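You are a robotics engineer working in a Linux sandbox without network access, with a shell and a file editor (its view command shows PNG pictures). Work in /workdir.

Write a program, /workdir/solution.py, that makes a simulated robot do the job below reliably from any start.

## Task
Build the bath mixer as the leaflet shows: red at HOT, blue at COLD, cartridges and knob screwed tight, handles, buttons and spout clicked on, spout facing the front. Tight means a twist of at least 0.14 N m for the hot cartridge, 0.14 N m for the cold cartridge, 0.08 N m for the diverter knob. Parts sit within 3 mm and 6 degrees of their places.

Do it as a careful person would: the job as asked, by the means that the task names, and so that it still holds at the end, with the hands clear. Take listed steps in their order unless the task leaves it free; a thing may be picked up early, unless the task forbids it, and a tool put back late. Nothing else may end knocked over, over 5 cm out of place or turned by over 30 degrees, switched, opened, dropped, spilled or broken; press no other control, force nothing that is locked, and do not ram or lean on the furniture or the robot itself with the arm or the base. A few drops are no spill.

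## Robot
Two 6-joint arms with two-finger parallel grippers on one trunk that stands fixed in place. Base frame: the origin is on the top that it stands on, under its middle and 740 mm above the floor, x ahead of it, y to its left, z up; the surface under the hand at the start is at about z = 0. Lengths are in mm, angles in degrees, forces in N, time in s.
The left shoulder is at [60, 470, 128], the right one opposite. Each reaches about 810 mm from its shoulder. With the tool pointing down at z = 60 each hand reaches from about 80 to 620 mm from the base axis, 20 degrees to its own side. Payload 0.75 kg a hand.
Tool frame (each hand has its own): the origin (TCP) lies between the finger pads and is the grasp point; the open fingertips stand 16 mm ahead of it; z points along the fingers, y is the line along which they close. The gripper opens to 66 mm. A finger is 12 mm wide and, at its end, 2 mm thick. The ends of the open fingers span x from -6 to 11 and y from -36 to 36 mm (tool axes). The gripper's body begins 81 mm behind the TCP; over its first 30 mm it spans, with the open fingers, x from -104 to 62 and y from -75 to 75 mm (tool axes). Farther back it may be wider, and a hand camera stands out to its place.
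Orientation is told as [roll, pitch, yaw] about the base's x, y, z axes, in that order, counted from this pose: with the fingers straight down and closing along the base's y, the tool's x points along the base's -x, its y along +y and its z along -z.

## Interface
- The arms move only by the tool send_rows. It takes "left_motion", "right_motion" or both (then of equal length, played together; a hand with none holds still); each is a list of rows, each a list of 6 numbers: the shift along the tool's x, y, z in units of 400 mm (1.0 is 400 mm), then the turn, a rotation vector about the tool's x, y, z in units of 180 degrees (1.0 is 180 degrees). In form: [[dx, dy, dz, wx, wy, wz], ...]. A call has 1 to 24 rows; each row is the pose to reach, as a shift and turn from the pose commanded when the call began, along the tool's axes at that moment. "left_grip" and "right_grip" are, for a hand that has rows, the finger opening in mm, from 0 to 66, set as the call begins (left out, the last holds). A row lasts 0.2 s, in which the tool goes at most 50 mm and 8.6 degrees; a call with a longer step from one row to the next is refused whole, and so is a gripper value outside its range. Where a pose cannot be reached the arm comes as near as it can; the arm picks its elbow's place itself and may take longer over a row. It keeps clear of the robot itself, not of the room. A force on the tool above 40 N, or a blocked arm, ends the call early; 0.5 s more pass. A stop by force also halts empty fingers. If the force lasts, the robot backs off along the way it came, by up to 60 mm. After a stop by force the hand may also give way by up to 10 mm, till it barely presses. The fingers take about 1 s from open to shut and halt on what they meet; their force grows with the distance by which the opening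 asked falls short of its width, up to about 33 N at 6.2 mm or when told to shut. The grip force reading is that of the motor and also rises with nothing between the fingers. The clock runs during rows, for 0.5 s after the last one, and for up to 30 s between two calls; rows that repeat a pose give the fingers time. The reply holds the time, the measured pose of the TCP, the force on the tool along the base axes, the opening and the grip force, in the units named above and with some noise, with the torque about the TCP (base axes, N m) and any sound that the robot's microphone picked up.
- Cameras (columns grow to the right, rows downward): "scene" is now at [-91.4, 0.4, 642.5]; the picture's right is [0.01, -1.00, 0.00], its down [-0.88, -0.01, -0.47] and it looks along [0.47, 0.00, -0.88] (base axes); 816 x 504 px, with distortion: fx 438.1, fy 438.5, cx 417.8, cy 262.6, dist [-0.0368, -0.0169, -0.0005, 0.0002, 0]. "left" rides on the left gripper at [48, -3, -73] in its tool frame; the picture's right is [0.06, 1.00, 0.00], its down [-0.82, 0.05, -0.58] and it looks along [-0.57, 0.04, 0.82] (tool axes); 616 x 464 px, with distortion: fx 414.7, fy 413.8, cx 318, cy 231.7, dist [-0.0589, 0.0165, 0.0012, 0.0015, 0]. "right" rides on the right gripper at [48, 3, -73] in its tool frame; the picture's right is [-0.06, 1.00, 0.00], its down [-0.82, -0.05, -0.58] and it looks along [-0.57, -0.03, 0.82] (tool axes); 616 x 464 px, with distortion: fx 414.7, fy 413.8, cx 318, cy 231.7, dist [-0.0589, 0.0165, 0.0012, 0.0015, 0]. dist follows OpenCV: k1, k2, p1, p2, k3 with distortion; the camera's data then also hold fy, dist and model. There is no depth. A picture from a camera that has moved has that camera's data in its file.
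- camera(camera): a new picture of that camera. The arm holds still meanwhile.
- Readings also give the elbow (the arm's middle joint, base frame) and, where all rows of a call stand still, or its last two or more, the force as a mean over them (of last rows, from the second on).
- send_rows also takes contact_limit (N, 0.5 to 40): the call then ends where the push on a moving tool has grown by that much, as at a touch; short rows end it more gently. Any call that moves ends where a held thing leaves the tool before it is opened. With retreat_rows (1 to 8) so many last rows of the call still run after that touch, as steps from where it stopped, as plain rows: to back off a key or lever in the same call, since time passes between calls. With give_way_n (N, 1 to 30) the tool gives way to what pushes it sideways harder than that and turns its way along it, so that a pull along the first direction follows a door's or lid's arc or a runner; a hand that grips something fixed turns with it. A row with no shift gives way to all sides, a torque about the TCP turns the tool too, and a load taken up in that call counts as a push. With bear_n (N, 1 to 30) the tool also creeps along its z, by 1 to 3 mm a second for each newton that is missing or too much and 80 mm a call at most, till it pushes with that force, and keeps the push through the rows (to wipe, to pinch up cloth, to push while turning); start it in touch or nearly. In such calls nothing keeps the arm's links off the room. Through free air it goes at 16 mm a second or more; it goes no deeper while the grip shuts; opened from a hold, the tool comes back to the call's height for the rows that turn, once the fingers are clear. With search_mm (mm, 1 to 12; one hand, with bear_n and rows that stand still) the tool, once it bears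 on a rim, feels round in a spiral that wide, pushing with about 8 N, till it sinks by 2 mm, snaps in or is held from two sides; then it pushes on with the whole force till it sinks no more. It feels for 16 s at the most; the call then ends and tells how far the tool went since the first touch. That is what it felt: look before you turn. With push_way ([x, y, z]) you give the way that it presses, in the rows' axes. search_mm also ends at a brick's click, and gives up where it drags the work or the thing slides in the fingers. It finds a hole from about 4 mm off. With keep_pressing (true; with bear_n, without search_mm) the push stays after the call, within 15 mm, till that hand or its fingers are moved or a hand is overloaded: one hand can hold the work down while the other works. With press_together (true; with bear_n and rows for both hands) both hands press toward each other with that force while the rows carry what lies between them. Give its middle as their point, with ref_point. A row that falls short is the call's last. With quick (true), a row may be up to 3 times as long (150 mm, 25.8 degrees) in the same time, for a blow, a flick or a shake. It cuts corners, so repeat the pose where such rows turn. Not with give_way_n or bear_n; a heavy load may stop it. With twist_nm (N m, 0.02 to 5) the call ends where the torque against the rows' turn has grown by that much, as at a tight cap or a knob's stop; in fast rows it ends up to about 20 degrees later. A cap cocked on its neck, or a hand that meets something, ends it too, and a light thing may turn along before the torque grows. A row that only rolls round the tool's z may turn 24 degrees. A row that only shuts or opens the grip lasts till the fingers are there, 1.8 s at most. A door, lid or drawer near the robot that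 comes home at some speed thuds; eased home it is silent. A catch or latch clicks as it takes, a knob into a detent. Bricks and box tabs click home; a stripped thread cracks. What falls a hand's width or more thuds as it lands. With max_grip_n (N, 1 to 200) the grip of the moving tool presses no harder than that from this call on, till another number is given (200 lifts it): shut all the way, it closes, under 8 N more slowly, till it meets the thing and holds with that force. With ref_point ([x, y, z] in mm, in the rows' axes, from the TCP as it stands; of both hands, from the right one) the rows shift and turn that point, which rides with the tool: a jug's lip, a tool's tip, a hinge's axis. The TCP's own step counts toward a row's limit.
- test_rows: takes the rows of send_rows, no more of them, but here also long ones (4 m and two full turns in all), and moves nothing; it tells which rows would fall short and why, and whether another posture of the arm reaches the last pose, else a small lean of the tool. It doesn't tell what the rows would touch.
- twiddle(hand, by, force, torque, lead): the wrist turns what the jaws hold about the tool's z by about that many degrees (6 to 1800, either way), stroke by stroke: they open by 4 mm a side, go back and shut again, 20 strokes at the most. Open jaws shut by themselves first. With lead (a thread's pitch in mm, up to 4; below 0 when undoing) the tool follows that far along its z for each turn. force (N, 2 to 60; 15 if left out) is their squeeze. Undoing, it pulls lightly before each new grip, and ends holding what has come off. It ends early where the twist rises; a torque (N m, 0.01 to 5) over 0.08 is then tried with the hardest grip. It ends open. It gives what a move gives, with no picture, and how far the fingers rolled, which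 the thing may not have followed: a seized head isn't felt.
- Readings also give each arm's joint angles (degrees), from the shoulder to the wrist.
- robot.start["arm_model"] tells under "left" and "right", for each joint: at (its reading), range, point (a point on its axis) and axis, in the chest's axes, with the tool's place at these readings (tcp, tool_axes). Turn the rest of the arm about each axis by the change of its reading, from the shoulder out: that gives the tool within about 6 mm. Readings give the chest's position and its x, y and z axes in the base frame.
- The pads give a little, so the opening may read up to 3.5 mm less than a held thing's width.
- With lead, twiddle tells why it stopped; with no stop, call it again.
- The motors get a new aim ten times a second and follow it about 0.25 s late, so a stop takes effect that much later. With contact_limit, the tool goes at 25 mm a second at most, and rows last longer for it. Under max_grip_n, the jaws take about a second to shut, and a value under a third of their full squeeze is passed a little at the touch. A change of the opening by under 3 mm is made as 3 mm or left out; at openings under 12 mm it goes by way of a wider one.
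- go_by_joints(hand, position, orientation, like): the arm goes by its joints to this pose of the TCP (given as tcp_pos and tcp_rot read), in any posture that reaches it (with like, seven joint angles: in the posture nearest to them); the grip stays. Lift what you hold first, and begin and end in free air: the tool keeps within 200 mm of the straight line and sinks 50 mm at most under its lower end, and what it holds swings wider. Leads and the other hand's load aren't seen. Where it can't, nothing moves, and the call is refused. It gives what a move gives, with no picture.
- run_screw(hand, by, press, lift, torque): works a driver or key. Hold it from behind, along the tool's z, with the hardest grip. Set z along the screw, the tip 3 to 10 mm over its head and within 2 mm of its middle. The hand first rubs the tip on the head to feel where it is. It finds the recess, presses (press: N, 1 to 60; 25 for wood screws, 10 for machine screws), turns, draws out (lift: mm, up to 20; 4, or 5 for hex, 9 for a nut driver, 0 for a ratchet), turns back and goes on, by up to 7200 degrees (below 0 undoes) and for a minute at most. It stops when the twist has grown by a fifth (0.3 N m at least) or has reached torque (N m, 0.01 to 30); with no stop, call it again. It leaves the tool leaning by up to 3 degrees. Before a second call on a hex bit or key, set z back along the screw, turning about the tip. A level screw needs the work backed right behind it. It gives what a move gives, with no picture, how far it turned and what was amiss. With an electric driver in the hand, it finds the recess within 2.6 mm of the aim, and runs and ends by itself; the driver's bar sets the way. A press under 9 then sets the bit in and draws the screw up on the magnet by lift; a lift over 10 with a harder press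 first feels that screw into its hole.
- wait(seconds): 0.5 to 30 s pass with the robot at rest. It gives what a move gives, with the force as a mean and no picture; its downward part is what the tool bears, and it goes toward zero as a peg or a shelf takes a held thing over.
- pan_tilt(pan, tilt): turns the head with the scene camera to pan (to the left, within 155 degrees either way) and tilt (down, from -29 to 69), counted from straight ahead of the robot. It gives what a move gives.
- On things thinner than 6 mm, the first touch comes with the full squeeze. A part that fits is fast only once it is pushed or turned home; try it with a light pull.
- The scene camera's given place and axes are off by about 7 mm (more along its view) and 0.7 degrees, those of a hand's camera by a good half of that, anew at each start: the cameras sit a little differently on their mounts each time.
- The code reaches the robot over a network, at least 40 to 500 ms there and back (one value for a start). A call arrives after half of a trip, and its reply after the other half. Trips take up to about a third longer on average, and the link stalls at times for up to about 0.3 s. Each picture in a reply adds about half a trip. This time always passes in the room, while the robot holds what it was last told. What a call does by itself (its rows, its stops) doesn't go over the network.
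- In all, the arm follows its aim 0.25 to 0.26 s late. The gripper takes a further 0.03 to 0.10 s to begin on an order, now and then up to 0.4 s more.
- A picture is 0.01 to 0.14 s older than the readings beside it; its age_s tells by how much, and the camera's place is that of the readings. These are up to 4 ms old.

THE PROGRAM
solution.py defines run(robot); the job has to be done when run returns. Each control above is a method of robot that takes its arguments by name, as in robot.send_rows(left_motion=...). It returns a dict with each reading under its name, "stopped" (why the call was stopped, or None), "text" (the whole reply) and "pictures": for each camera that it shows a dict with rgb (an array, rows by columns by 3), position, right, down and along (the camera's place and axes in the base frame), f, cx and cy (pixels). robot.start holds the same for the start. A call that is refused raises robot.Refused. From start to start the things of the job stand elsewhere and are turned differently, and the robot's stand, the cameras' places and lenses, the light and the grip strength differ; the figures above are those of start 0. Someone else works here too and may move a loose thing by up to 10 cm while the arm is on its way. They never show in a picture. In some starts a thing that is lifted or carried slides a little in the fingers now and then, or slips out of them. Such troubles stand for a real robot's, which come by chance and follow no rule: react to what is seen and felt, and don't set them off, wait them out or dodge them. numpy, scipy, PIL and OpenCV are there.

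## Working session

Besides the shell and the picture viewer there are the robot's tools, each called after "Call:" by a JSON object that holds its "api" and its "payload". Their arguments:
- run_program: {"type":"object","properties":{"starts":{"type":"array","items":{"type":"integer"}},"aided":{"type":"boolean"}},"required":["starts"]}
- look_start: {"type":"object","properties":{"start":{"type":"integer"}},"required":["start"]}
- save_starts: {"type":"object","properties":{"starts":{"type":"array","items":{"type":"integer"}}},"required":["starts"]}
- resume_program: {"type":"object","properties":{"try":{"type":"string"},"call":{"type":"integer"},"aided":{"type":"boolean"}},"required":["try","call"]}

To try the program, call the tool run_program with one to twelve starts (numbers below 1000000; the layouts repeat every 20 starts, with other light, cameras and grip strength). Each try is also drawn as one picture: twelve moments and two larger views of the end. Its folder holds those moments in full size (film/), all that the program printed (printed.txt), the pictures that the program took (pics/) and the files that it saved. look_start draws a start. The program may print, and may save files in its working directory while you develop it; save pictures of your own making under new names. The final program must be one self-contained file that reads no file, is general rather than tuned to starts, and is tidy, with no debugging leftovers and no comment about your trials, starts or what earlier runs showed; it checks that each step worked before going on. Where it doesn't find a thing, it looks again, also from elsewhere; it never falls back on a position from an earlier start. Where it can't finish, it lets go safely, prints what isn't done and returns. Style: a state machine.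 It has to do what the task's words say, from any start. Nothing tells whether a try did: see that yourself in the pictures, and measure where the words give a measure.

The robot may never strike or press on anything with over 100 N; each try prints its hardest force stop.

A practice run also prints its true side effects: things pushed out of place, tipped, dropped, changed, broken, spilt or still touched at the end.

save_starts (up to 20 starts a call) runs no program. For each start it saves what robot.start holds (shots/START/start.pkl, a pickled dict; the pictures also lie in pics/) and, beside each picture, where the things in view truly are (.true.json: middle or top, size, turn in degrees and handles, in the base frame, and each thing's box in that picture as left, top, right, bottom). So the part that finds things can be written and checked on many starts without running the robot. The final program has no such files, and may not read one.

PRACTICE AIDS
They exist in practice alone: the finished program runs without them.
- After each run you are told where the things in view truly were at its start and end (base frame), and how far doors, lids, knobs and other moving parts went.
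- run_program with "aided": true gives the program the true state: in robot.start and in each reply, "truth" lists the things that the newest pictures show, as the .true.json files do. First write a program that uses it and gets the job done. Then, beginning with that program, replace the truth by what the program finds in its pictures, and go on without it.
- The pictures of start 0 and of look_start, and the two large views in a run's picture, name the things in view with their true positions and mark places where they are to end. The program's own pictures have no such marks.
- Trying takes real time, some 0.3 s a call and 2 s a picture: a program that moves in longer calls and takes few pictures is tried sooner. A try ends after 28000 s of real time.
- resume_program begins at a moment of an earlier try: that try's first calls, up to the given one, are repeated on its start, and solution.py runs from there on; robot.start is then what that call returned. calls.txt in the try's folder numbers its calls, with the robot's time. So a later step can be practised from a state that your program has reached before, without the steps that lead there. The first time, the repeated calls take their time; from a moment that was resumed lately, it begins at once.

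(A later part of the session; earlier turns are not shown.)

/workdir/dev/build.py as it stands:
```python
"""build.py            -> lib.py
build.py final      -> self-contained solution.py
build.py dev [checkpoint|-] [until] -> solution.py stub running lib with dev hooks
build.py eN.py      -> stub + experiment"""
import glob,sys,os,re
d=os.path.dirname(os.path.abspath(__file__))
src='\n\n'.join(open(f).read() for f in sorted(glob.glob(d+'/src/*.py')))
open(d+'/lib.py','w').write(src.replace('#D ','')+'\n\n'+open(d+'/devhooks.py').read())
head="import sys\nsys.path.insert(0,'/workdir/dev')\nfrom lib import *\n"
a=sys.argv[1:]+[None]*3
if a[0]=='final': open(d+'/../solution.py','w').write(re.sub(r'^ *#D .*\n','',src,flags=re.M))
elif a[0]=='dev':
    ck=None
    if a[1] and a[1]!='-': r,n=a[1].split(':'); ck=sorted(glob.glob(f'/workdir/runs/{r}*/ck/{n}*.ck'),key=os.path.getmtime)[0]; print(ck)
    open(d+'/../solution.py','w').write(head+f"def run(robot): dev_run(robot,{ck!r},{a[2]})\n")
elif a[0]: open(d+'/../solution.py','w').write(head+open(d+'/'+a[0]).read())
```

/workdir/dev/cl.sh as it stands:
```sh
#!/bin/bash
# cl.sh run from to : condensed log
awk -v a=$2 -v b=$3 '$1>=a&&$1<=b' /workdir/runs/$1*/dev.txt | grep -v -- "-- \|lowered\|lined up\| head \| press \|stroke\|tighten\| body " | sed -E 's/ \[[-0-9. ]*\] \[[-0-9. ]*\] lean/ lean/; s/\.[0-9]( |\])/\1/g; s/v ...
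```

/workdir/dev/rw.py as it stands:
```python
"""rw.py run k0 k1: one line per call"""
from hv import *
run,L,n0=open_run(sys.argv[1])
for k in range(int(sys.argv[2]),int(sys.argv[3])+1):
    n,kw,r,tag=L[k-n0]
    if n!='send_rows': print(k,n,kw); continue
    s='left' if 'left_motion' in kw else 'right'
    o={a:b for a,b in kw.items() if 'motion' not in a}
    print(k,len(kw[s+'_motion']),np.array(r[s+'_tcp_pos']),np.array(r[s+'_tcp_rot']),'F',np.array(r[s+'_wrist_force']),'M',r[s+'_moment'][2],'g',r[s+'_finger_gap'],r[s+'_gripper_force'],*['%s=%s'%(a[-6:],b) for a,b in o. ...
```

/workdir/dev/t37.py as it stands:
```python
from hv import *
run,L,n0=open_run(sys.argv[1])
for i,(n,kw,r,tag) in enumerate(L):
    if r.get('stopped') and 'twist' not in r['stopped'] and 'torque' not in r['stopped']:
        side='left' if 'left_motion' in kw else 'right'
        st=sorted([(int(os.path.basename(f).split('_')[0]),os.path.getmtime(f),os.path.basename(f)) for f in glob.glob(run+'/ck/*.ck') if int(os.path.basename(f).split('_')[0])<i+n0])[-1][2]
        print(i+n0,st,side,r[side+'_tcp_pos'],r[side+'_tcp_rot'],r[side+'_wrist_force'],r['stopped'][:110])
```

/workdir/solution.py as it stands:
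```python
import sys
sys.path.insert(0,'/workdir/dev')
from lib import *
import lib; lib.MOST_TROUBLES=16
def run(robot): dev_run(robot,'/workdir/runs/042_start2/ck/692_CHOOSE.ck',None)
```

```bash
cd /workdir/dev; ./cl.sh 043 692 1130 190 | grep -v "held\|lies" | head -120; python3 t37.py 043
```

```text
692 plan left hot shroud 0.56 [336 204 0] [356 41 79] lean 0.00 tilt 0.07 0.00
696 reply t 1216 [5 -8 1] 23 stops so far: 4, the hardest at 69 N | stopped in row 4 (left hand): the force on the tool passed its limit at 40 N (the readings are from after the 
696 PRINT hot shroud: the arm was stopped in row 4 (left hand): the force on the tool passed its limit at 40 N (the readings are from after the stop); the commanded pose is now the measured 
701 table [369 -48 0] blo77(416,228) blo69(357,-314) spo56(393,-333) col83(222,-181,T180) but82(222,131) shr69(337,204) kno64(130,-172,T90) shr58(263,25) han47(251,289) han62(157,103,T180) b
701 plan left hot shroud 0.56 [336 204 0] [356 41 79] lean 0.00 tilt 0.07 0.00
705 seen [-0 1 1] -0.15 0.57 0.04 0.00
705 seen [0 1 0] 0.06 1.00 1.00 0.00
707 plan left None 6 [336 205 28] [324 200 20] lean 135 tilt 179 90.0
711 seen [-1 1 -0] -3 0.50 0.02 0.00
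711 seen [-1 4 -0] -0.01 0.41 0.00 0.00
717 at grasp [-0 -0 -0]
719 grip 40 33.6
738 plan left None 3 [323 200 20] [310 200 0] lean 45 tilt 90 0.00
742 seen [-1 -0 1] -64 0.75 0.67 0.00
744 plan left None 3 [322 199 21] [310 200 0] lean 45 tilt 90 0.00
747 seen [-1 1 0] -178 0.76 0.14 0.00
750 at grasp [-0 0 -1]
752 grip 40 32.5
770 plan left hot shroud 0.53 [311 199 -0] [356 41 79] lean 0.00 tilt 0.00 0.00
774 seen [2 -1 -0] -0.02 0.77 0.66 0.00
774 plan left hot shroud 0.53 [313 197 -0] [356 41 79] lean 0.00 tilt 0.00 0.00
776 seen [0 0 0] -0.01 0.83 0.57 0.00
779 at grasp [0 -0 0]
781 grip 40 33.0
797 inserted [-1 -1 0] 
801 check [-0 -1 -0] 0.13 0.79 0.78 0.00 False
801 PRINT hot shroud: mounted
801 plan right cold shroud 3 [263 25 0] [357 -137 79] lean 0.00 tilt 0.22 0.00
808 seen [0 -0 1] 0.22 0.68 0.54 0.00
808 plan left None 7 [263 25 28] [226 46 20] lean 135 tilt 179 90.0
816 seen [-2 -0 1] -12 0.86 0.57 0.00
816 plan left None 8 [261 25 29] [233 73 20] lean 135 tilt 179 90.0
820 seen [0 1 -1] 3 0.91 0.58 0.00
824 at grasp [-0 -0 0]
826 grip 39 33.7
845 plan left None 7 [234 72 20] [230 60 0] lean 45 tilt 90 0.00
849 seen [-1 -2 -1] 0.20 0.74 0.67 0.00
849 plan left None 6 [233 69 18] [230 60 0] lean 45 tilt 89 0.00
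852 seen [0 0 2] 0.91 0.86 0.22 0.00
855 at grasp [0 -0 0]
857 grip 40 32.9
876 plan right cold shroud 0.60 [229 59 0] [357 -137 79] lean 0.00 tilt 0.00 0.00
884 seen [2 0 -1] -1.59 0.72 0.62 0.00
884 plan right cold shroud 0.62 [232 59 -1] [357 -137 79] lean 0.00 tilt 0.00 0.00
886 seen [0 -0 0] 0.06 0.72 0.63 0.00
888 at grasp [-0 0 0]
890 grip 39 32.7
892 plan right cold shroud 0.42 [232 59 -1] [357 -137 79] lean 0.60 tilt 0.00 0.00
906 inserted [-0 1 -0] 
910 check [0 1 1] 0.34 0.67 0.55 0.00 False
910 PRINT cold shroud: mounted
910 plan right None 6 [130 -172 12] [130 -180 0] lean 45 tilt 89 0.00
915 seen [-0 -0 2] 4 0.57 0.43 0.00
915 plan right None 4 [129 -172 14] [130 -180 0] lean 45 tilt 89 0.00
919 seen [-1 -0 -1] -0.54 0.48 0.00 0.00
921 at grasp [0 -0 0]
923 grip 26 33.1
940 plan right diverter knob 2.00 [130 -179 -0] [411 -47 75] lean 0.00 tilt 0.00 0.00
944 seen [0 3 -0] -2.04 0.70 0.70 0.00
946 plan right diverter knob 2.03 [130 -175 -0] [411 -47 75] lean 0.00 tilt 0.00 0.00
948 seen [0 0 -0] -0.49 0.69 0.69 0.00
951 at grasp [0 0 0]
953 grip 25 32.9
967 inserted [-0 -0 0] 
1034 check [0 -0 1] 3 0.65 0.63 0.00 True
1034 PRINT diverter knob: mounted
1036 plan left hot handle 5 [251 288 -0] [356 42 110] lean 0.00 tilt 0.09 0.00
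1042 seen [-0 1 2] -3 0.69 0.69 0.00
1044 plan left hot handle 5 [250 290 1] [356 42 110] lean 0.00 tilt 0.00 0.00
1046 seen [0 -0 -0] 0.47 0.74 0.74 0.07
1048 at grasp [-0 -0 0]
1050 grip 23 33.0
1064 inserted [-0 0 0] 
1085 check None None None None None False
1085 PRINT hot handle: is not on the body
1089 table [368 -47 0] blo77(414,233) blo69(357,-314) spo56(393,-333) col83(222,-181,T180) but82(222,131) han62(157,103,T180) but41(291,0,T47) han55(279,57,T58) MISSING
1089 plan left None 28 [278 57 31] [227 71 9] lean 60 tilt 58 58.0
1093 seen [5 -16 1] -6 0.27 0.08 0.00
1093 table [368 -47 0] blo77(414,233) blo69(357,-314) spo56(393,-333) col83(222,-181,T180) but82(222,131) han62(157,103,T180) but41(291,0,T47) han42(490,33) MISSING
1093 PRINT hot handle: is not as it was seen
1093 plan left None 10 [490 33 -0] [310 180 0] lean 10 tilt 0.07 0.00
1098 seen [-23 4 -3] 5 0.05 0.00 0.00
1098 table [368 -47 0] blo77(414,233) blo69(357,-314) spo56(393,-333) col83(222,-181,T180) but82(222,131) han62(157,103,T180) but41(291,0,T47) MISSING handle
1098 PRINT hot handle: is not as it was seen
1102 table [368 -47 0] blo77(414,233) blo69(357,-314) spo56(393,-333) col83(222,-181,T180) but82(222,131) han62(157,103,T180) but41(291,0,T47) han51(271,-151,T58) MISSING
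1102 plan right None 28 [271 -151 31] [207 -91 9] lean 60 tilt 58 58.1
1106 seen [3 5 1] 6 0.31 0.05 0.00
1106 table [368 -47 0] blo77(414,233) blo69(357,-314) spo56(393,-333) col83(222,-181,T180) but82(222,131) han62(157,103,T180) but41(291,0,T47) MISSING handle
1106 PRINT hot handle: is not as it was seen
1110 table [368 -47 0] blo77(414,233) blo69(357,-314) spo56(393,-333) col83(222,-181,T180) but82(222,131) han62(157,103,T180) but41(291,0,T47) MISSING handle
1112 table [368 -47 0] blo77(414,233) blo69(357,-314) spo56(393,-333) col83(222,-181,T180) but82(222,131) han62(157,103,T180) but41(291,0,T47) MISSING handle
1114 table [368 -47 0] blo77(414,233) blo69(357,-314) spo56(393,-333) col83(222,-181,T180) but82(222,131) han62(157,103,T180) but41(291,0,T47) MISSING handle
1116 plan left None 16 [157 103 26] [139 90 22] lean 135 tilt 179 90.0
1120 seen [-2 1 2] 0.03 0.64 0.60 -0.29
1124 table [368 -47 0] blo77(414,233) blo69(357,-314) spo56(393,-333) col83(222,-181,T180) but82(222,131) han62(155,104,T180) but41(291,0,T47) MISSING handle
1126 table [368 -47 0] blo77(414,233) blo69(357,-314) spo56(393,-333) col83(222,-181,T180) but82(222,131) han62(155,104,T180) but41(291,0,T47) MISSING handle
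1128 table [368 -47 0] blo77(414,233) blo69(357,-314) spo56(393,-333) col83(222,-181,T180) but82(222,131) han62(155,104,T180) but41(291,0,T47) han49(270,66,T58) MISSING
1128 plan left None 28 [270 66 31] [227 71 9] lean 60 tilt 57 57.9
696 692_APPROACH.ck left [142.9, 178.1, 32.6] [9.8, 55.2, 1.9] [5.5, -8.4, 1.5] stopped in row 4 (left hand): the force on the tool passed its limit at 40 N (the readings are from after the 
1073 1064_PRESS.ck left [357.2, 35.4, 135.2] [-0.6, -3.4, -47.1] [1.2, -3.0, 3.4] stopped in row 3 (left hand): the force on the tool passed its limit at 40 N (the readings are from after the 
```

```bash
cd /workdir/dev; awk '$1>=1050&&$1<=1086' ../runs/043_start2/dev.txt | cut -c1-170; python3 rw.py 043 1064 1080 | cut -c1-200; grep -n "camera" ../runs/043_start2/calls.txt | awk -F'[: ]' '$2>=1050&&$2<=1090' | cut -c1-100
```

```text
1050 grip 23.2 33.0
1052 held [0.3 -0.1 0.2] [-0.1 0.6 -0.9] 0.77 0.68 0.57 0.22 23.2
1052 -- CARRY hot handle t 1773.6
1055 -- INSERT hot handle t 1781.6
1056 held [0.4 -0.1 -0.1] [0.1 0.8 0.1] 0.79 0.78 0.64 0.25 23.0
1056 body [-1.3 -0.8 1.6] 0.04 0.68 273
1059 lined up [-0.4 -0.4 5.2]
1060 lowered [-0.1 0.8 13.0] 0.00 3.1
1061 lowered [-0.0 1.7 6.9] 0.00 2.30
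1062 lowered [0.4 0.9 5.0] 0.00 3.6
1063 lowered [-0.0 1.3 0.2] 4.5 1.00
1064 held [0.6 -0.1 -0.3] [0.1 1.1 0.0] 0.76 0.73 0.65 0.25 23.0
1064 body [0.1 0.5 1.2] -0.07 0.67 233
1064 inserted [-0.1 0.8 0.6] 
1064 -- PRESS hot handle t 1791.3
1065 press 8 [-0.8 2.0 -4.1] [8.8 -13.8 9.5] 23.0 
1066 press 12 [-0.8 2.1 -4.2] [4.8 -7.9 13.5] 23.0 
1067 press 16 [-0.9 2.2 -4.2] [-1.3 1.3 10.6] 23.0 
1068 press 20 [-0.9 2.2 -4.3] [7.2 -12.0 19.0] 23.0 
1069 press 24 [-1.1 2.8 -4.3] [-2.1 2.7 13.2] 23.0 
1070 press 28 [-1.2 2.8 -4.4] [2.9 -4.0 20.3] 23.0 
1071 press 32 [-1.3 2.9 -4.4] [4.0 -6.4 22.4] 23.0 
1072 press 36 [-1.3 2.9 -4.4] [-1.2 -1.1 23.1] 23.0 
1073 -- RELEASE hot handle t 1803.2
1076 -- CHECK hot handle t 1806.5
1077 body [0.2 0.3 1.0] 0.03 0.68 325
1081 body [-0.5 0.1 1.1] 0.04 0.54 293
1085 body [0.1 -0.4 0.4] 0.00 0.60 484
1085 check None None None None None False
1085 PRINT hot handle: the part is not on the body
1085 -- SEARCH hot handle t 1820.7
1064 camera {'camera': 'left'}
1065 4 [357.6  34.2 135.2] [ -0.5  -2.5 -47. ] F [  8.8 -13.8   9.5] M 0.03 g 23.0 33.2 
1066 5 [357.6  34.3 135.1] [ -0.6  -2.8 -47. ] F [ 4.8 -7.9 13.5] M 0.0 g 23.0 32.8 
1067 3 [357.5  34.4 135.2] [ -0.6  -3.  -47. ] F [-1.3  1.3 10.6] M 0.0 g 23.0 33.3 
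1068 3 [357.5  34.4 135.1] [ -0.6  -3.  -47. ] F [  7.2 -12.   19. ] M 0.03 g 23.0 32.9 
1069 3 [357.4  35.  135.1] [ -0.7  -3.2 -47.1] F [-2.1  2.7 13.2] M 0.0 g 23.0 33.4 
1070 3 [357.3  35.  135. ] [ -0.7  -3.2 -47.1] F [ 2.9 -4.  20.3] M 0.0 g 23.0 33.0 
1071 3 [357.2  35.1 135. ] [ -0.7  -3.3 -47.1] F [ 4.  -6.4 22.4] M 0.01 g 23.0 32.9 
1072 3 [357.2  35.2 135. ] [ -0.7  -3.3 -47.1] F [-1.2 -1.1 23.1] M 0.07 g 23.0 33.1 
1073 3 [357.2  35.4 135.2] [ -0.6  -3.4 -47.1] F [ 1.2 -3.   3.4] M -0.02 g 23.0 33.5 stopped in row 3 (left hand): the force on the tool passed i
1074 2 [356.6  35.4 135.9] [ -0.7  -3.3 -47.1] F [-0.2  2.2 -3. ] M -0.01 g 23.0 33.2 
1075 1 [356.8  35.1 136. ] [ -0.7  -3.4 -47.1] F [ 2.2 -1.3 -2.4] M 0.03 g 36.2 0.0 t_grip=36.0 
1076 4 [356.2  35.4 175.3] [ -1.   -4.5 -47.1] F [-9.  14.2 -6.6] M 0.0 g 36.2 0.2 
1077 camera {'camera': 'left'}
1078 3 [356.2  35.  205.9] [ -1.   -4.6 -47.2] F [-11.8  17.   -8.3] M 0.01 g 36.2 0.0 
1079 13 [359.4  36.1 205.1] [-1.5 -0.4 18.7] F [-13.5  17.4  -8.3] M -0.05 g 36.2 0.0 
1080 4 [359.3  37.1 165.4] [-1.4 -0.4 19.1] F [ 14.2 -19.6   4.9] M -0.02 g 36.2 0.0 
1052:1052 1773.7 s camera
1056:1056 1781.7 s camera
1064:1064 1791.4 s camera
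1077:1077 1806.6 s camera
1081:1081 1812.8 s camera
1085:1085 1820.7 s camera
1089:1089 1830.7 s camera
```

```bash
cd /workdir/dev; python3 hv.py 043 1056,1064,1077,1081 1.3
```

```text
(no output)
```

View /workdir/pics/a.png

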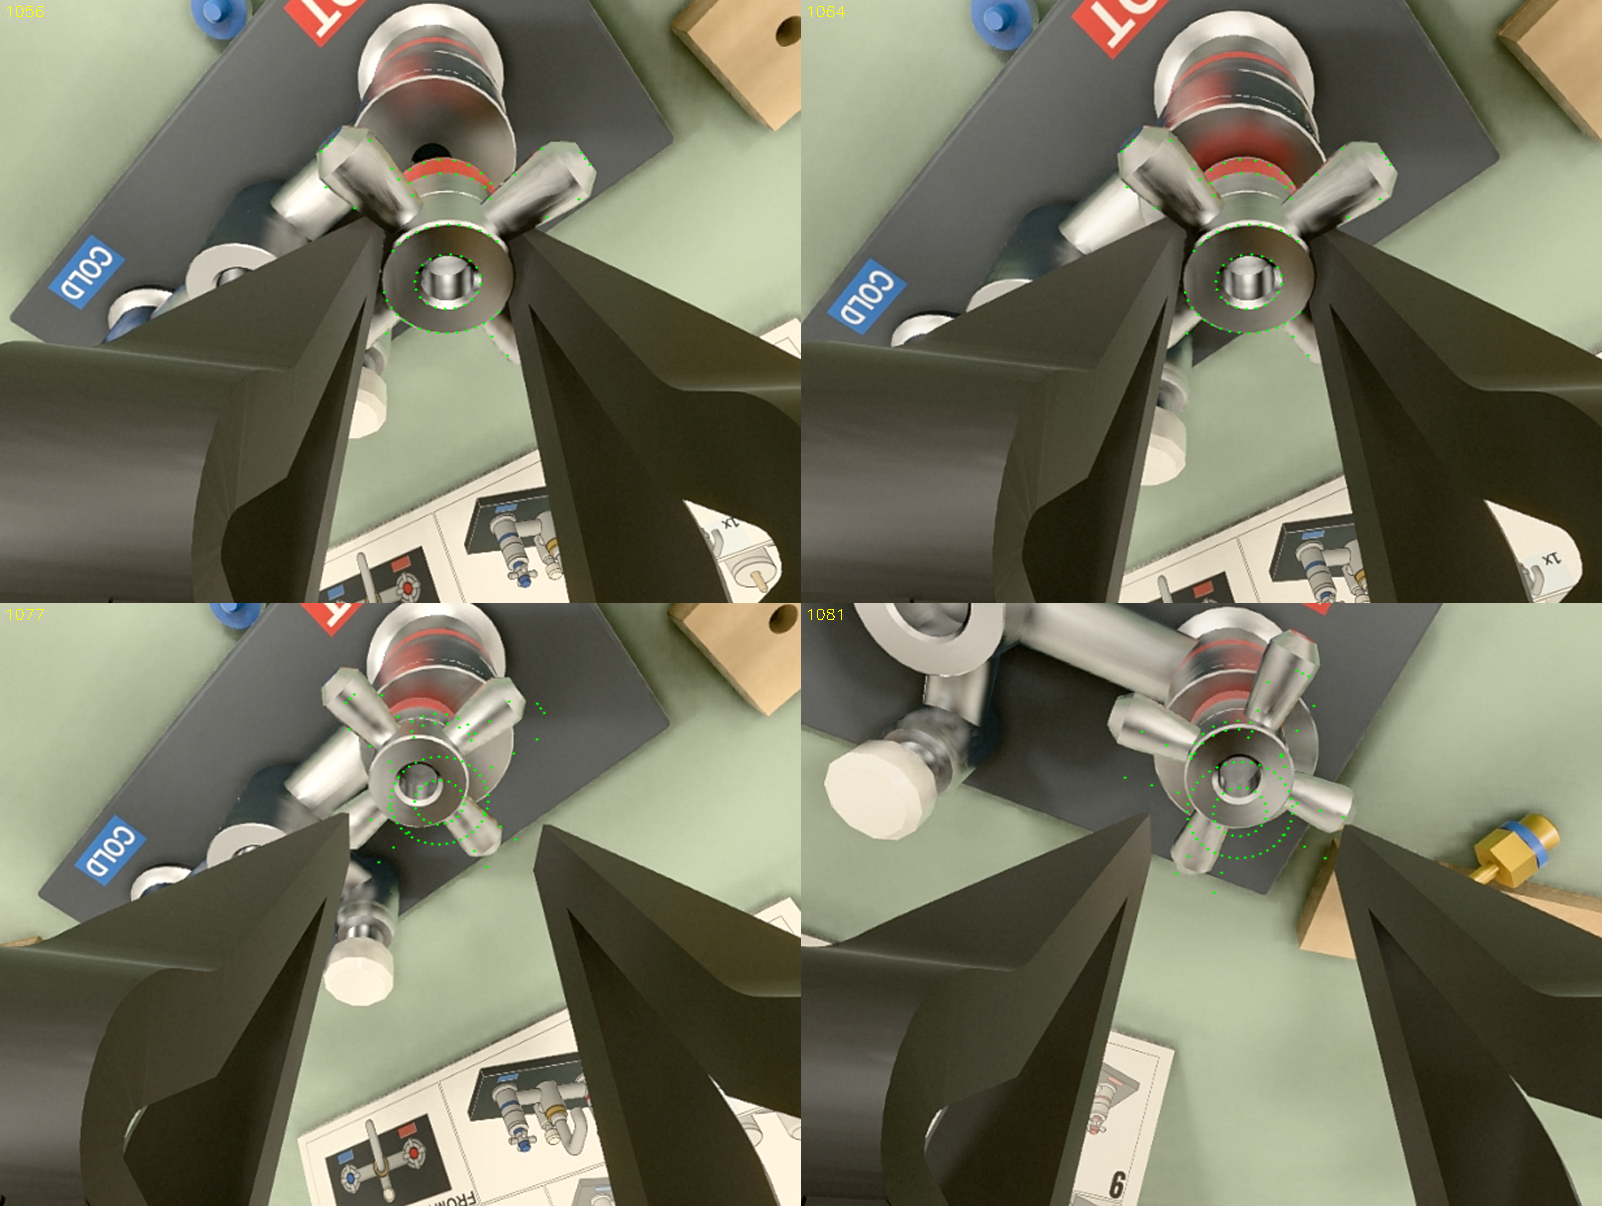

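```bash
cd /workdir/dev; cat e36.py; cat base.py | head -70; cat ../runs/037_start6/printed.txt | head -30
```

```text
import lib, pickle
def run(robot):
    from base import Log
    robot=lib._DEV['robot']=Log(robot); job=Job(robot); T=job.table; P=job.planner
    rng=np.random.default_rng(int(abs(robot.start['left_tcp_pos'][0])*10))
    dev('--'); job.survey(); job.calibrate(); job.search()
    out=[]; dropped=[]
    for thing in [t for t in T.loose if t.shape not in (SPOUT,*NESTS)]:
      try:
        sh=thing.shape; pick=None
        for lean in (50,-45,45,-40,35,-30,25,-20,15,8,0):
            if sh is HANDLE and abs(lean)>8: continue
            c=[(*P.best_pick(a,thing,lean),a) for a in job.arms]; c=[x for x in c if x[0]<14]
            if c: pick=min(c,key=lambda x:x[0]); break
        if not pick: continue
        _,grip,arm=pick; job.plan=Plan(arm,thing,grip,thing.pose,0)
        job.travel(arm,overlook(arm,thing,grip)); arm.open(opening(sh))
        if not T.update(arm.look(),thing,22): continue
        job.travel(arm,backed_off(arm,thing,thing.pose@grip))
        if not T.update(arm.look(),thing,6): continue
        lift=P.lift(thing); job.take(thing,grip); arm.move(arm.tool.shifted((lift+10)*Z),12)
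        spots=P.free_spots(thing,np.array([230,thing.pose.p[1]*.7,0])); spots=[s for s in spots if 200<norm((s-arm.chain.shoulder)[:2])<470]
        best=None; high=rng.random()<(0.8 if sh in(HANDLE,SHROUD,COLLAR) else 0.5); h=65 if high else 18
        want=rng.uniform(120,170) if high else rng.uniform(40,110)
        for k in range(700):
            R=rotation(rng.uniform(0,360)*Z)@rotation(rng.uniform(20,170)*Y)@rotation(rng.uniform(0,360)*Z)
            pose=sh.resting(R,h); pose=pose.shifted(spots[k%3]*[1,1,0]-Thing(sh,pose).middle*[1,1,0])
            if best and abs(pose.tilt-want)>=best[0]: continue
            tool=pose@grip
            if awkwardness(arm,[tool,tool.shifted(10*Z),tool.shifted(40*Z)],sh.width+14,T.solids())<14: best=abs(pose.tilt-want),pose
        pose=best[1] if best else Pose(spots[0]+h*Z)
        job.travel(arm,pose@grip); job.held=None; T.carried=[]; arm.open(66); arm.pause()
        arm.move(arm.tool.shifted(40*Z),12); dropped.append(thing)
        job.park(arm); robot.pan_tilt(pan=0,tilt=58); r=robot.camera(camera='scene')
        here=Thing(sh,pose).middle; key={SEAT:'seat',KNOB:'knob'}.get(sh,sh.name)
        known=[t for t in r['truth'] if key in t['name'] and 'block' not in t['name'] and all(norm((t['centre']-o.middle)[:2])>22 for o in T.all_of(sh))]
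        if not known: print(sh.name,'lost',round(pose.tilt),h); continue
        t=min(known,key=lambda t:norm((t['centre']-here)[:2]))
        print(sh.name,'let go',round(pose.tilt),h,'-> tilt',t['tilt'],'z',t['centre'][2],t['foot_top_z'],'moved',round(norm((t['centre']-here)[:2])))
        thing.pose=Pose(np.array(t['centre'])*[1,1,0]+(T.body.p-[round((T.body.p[0]-20)/50)*50+20,round(T.body.p[1]/50)*50,0])); T.loose.append(thing)
        a=min(job.arms,key=lambda a:norm(a.chain.shoulder-thing.pose.p)); o=rotation(heading(thing.middle-a.chain.shoulder)*Z)@DOWN
        job.travel(a,aloft(a,Pose(thing.pose.p+100*Z,o),100)); a.open(opening(sh)); v=a.look()
        out.append((sh.name,t,thing.pose.p,robot.n,v.rgb,v.pose.p,v.pose.R,v.focal,v.centre,v.dist,v.clear)); pickle.dump(out,open('drops.pkl','wb'))
      except Trouble as e: print(thing.shape.name,e); job.held=None; T.carried=[]
    for thing in dropped: T.drop(thing)
    T.spilt=True; job.plan=None
    for a in job.arms: job.park(a)
    dev_state(job,State.SEARCH); robot.wait(seconds=1); print('end at call',robot.n-1)
import numpy as np, pickle, time, cv2
from scipy.spatial.transform import Rotation as Rot
R0=np.diag([-1.,1,-1])
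def rot(rpy): return Rot.from_euler('xyz',rpy,degrees=True).as_matrix()@R0
def rpy_of(R): return Rot.from_matrix(R@R0).as_euler('xyz',degrees=True)
def rv(w): return Rot.from_rotvec(np.asarray(w,float),degrees=True).as_matrix()
def rvec(R): return Rot.from_matrix(R).as_rotvec(degrees=True)
class Log:
    """robot proxy that logs every call"""
    def __init__(s,robot):
        s.r=robot; s.start=robot.start; s.Refused=robot.Refused; s.f=open('log.pkl','wb'); s.tag=None; s.n=0
        s.put('start',{},robot.start)
    def put(s,name,kw,r):
        r=dict(r)
        if r.get('pictures'):
            r['pictures']={c:{**p,'rgb':cv2.imencode('.png',p['rgb'])[1].tobytes()} for c,p in r['pictures'].items()}
        pickle.dump((name,kw,r,s.tag),s.f); s.f.flush()
        if s.f.tell()>30e6: s.k=s.__dict__.get('k',0)+1; s.f=open('log%02d.pkl'%s.k,'wb')
    def __getattr__(s,name):
        def f(**kw):
            r=getattr(s.r,name)(**kw); s.n+=1; s.put(name,kw,r); return r
        return f
def load(run,pics=True):
    out=[]
    import glob
    for f in [open(p,'rb') for p in sorted(glob.glob(run+'/log*.pkl'))]:
        while True:
            try: e=pickle.load(f)
            except EOFError: break
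            if pics:
                for p in (e[2].get('pictures') or {}).values(): p['rgb']=cv2.imdecode(np.frombuffer(p['rgb'],np.uint8),1)
            out.append(e)
    return out
class Simple:
    def __init__(s,robot):
        s.r=Log(robot); st=s.last=robot.start
        s.cmd={h:(np.array(st[h+'_tcp_pos']),R0.copy()) for h in('left','right')}
    def move(s,h,p,R,grip=None,step=30,hold=0,say=True,**extra):
        p0,Ra=s.cmd[h]; Rb=rot(R) if np.ndim(R)==1 else R
        d=Ra.T@(np.array(p)-p0); w=rvec(Ra.T@Rb)
        n=int(max(1,np.linalg.norm(d)/step+1,np.linalg.norm(w)/8+1))
        if n+hold>24:
            s.move(h,(p0+np.array(p))/2,Ra@rv(w/2),grip,step,0,False); return s.move(h,p,Rb,grip,step,hold,say,**extra)
        rows=[[float(v) for v in np.r_[d*(i+1)/n/400,w*(i+1)/n/180]] for i in range(n)]
        rows+=[rows[-1]]*hold
        kw={h+'_motion':rows,**extra}
        if grip is not None: kw[h+'_grip']=grip
        s.r.tag=dict(h=h,p=np.array(p,float),R=Rb)
        r=s.last=s.r.send_rows(**kw)
        s.cmd[h]=(np.array(p,float),Rb)
        if say: print(h[0],np.round(p,1),'err',np.round(np.array(r[h+'_tcp_pos'])-p,1),np.round(rvec(rot(r[h+'_tcp_rot'])@Rb.T),1),'F',r[h+'_wrist_force'],r[h+'_moment'],r['stopped'] or '',r['time_s'])
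        return r
class Kin:
    """PoE kinematics from arm_model; q has 6 entries (dummy joint dropped), degrees"""
    IDX=[0,1,3,4,5,6]
    def __init__(s,start,h):
        m=start['arm_model'][h]; c=np.array(start['chest position']); s.c=c=np.array([0,0,128.])
        s.at=np.array(m['at'])[s.IDX]; s.pt=np.array(m['point'])[s.IDX]+c
        s.ax=np.array(m['axis'])[s.IDX]; s.ax/=np.linalg.norm(s.ax,axis=1)[:,None]
        s.rng=np.array(m['range'])[s.IDX]
        s.p=np.array(m['tcp'])+c; s.R=Rot.from_matrix(np.array(m['tool_axes']).T).as_matrix()
    def fk(s,q,jac=False):
        R=np.eye(3); t=np.zeros(3); A=[];P=[]
        for a,p,d in zip(s.ax,s.pt,q-s.at):
            A.append(R@a); P.append(R@p+t)
            Q=rv(a*d); t=t+R@(p-Q@p); R=R@Q
        p=R@s.p+t
        if jac:
            A=np.array(A);P=np.array(P)
            return p,R@s.R,np.vstack([np.cross(A,p-P).T*np.pi/180,A.T]),P
hot valve seat: no grip: the hand was 8 mm off, the jaws 38 mm apart
hot valve seat: no grip: the hand was 7 mm off, the jaws 38 mm apart
hot valve seat: no grip: the hand was 8 mm off, the jaws 39 mm apart
hot valve seat: mounted
cold valve seat: mounted
hot cartridge: no hand can take the part
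hot cartridge: mounted
cold cartridge: mounted
hot shroud: the part slipped out of the hand
hot shroud: mounted
cold shroud: no hand can take the part
cold shroud: the part is not as it was seen
cold shroud: the part is not as it was seen
cold shroud: mounted
diverter knob: no hand can take the part
diverter knob: no hand can take the part
diverter knob: the part is not under the hand
diverter knob: mounted
hot handle: no hand can take the part
hot handle: the part is not as it was seen
hot handle: no hand can take the part
hot handle: the part is not as it was seen
hot handle: the part is not as it was seen
hot handle: no hand can take the part
hot handle: no hand can take the part
hot handle: mounted
cold handle: the part is not as it was seen
cold handle: the part is not under the hand
cold handle: the part is not as it was seen
cold handle: no hand can take the part
```

```bash
cd /workdir/dev; python3 build.py dev; sed -i 's/^def run/import lib; lib.MOST_TROUBLES=20\ndef run/' ../solution.py; cat ../solution.py
```

```text
import sys
sys.path.insert(0,'/workdir/dev')
from lib import *
import lib; lib.MOST_TROUBLES=20
def run(robot): dev_run(robot,None,None)
```

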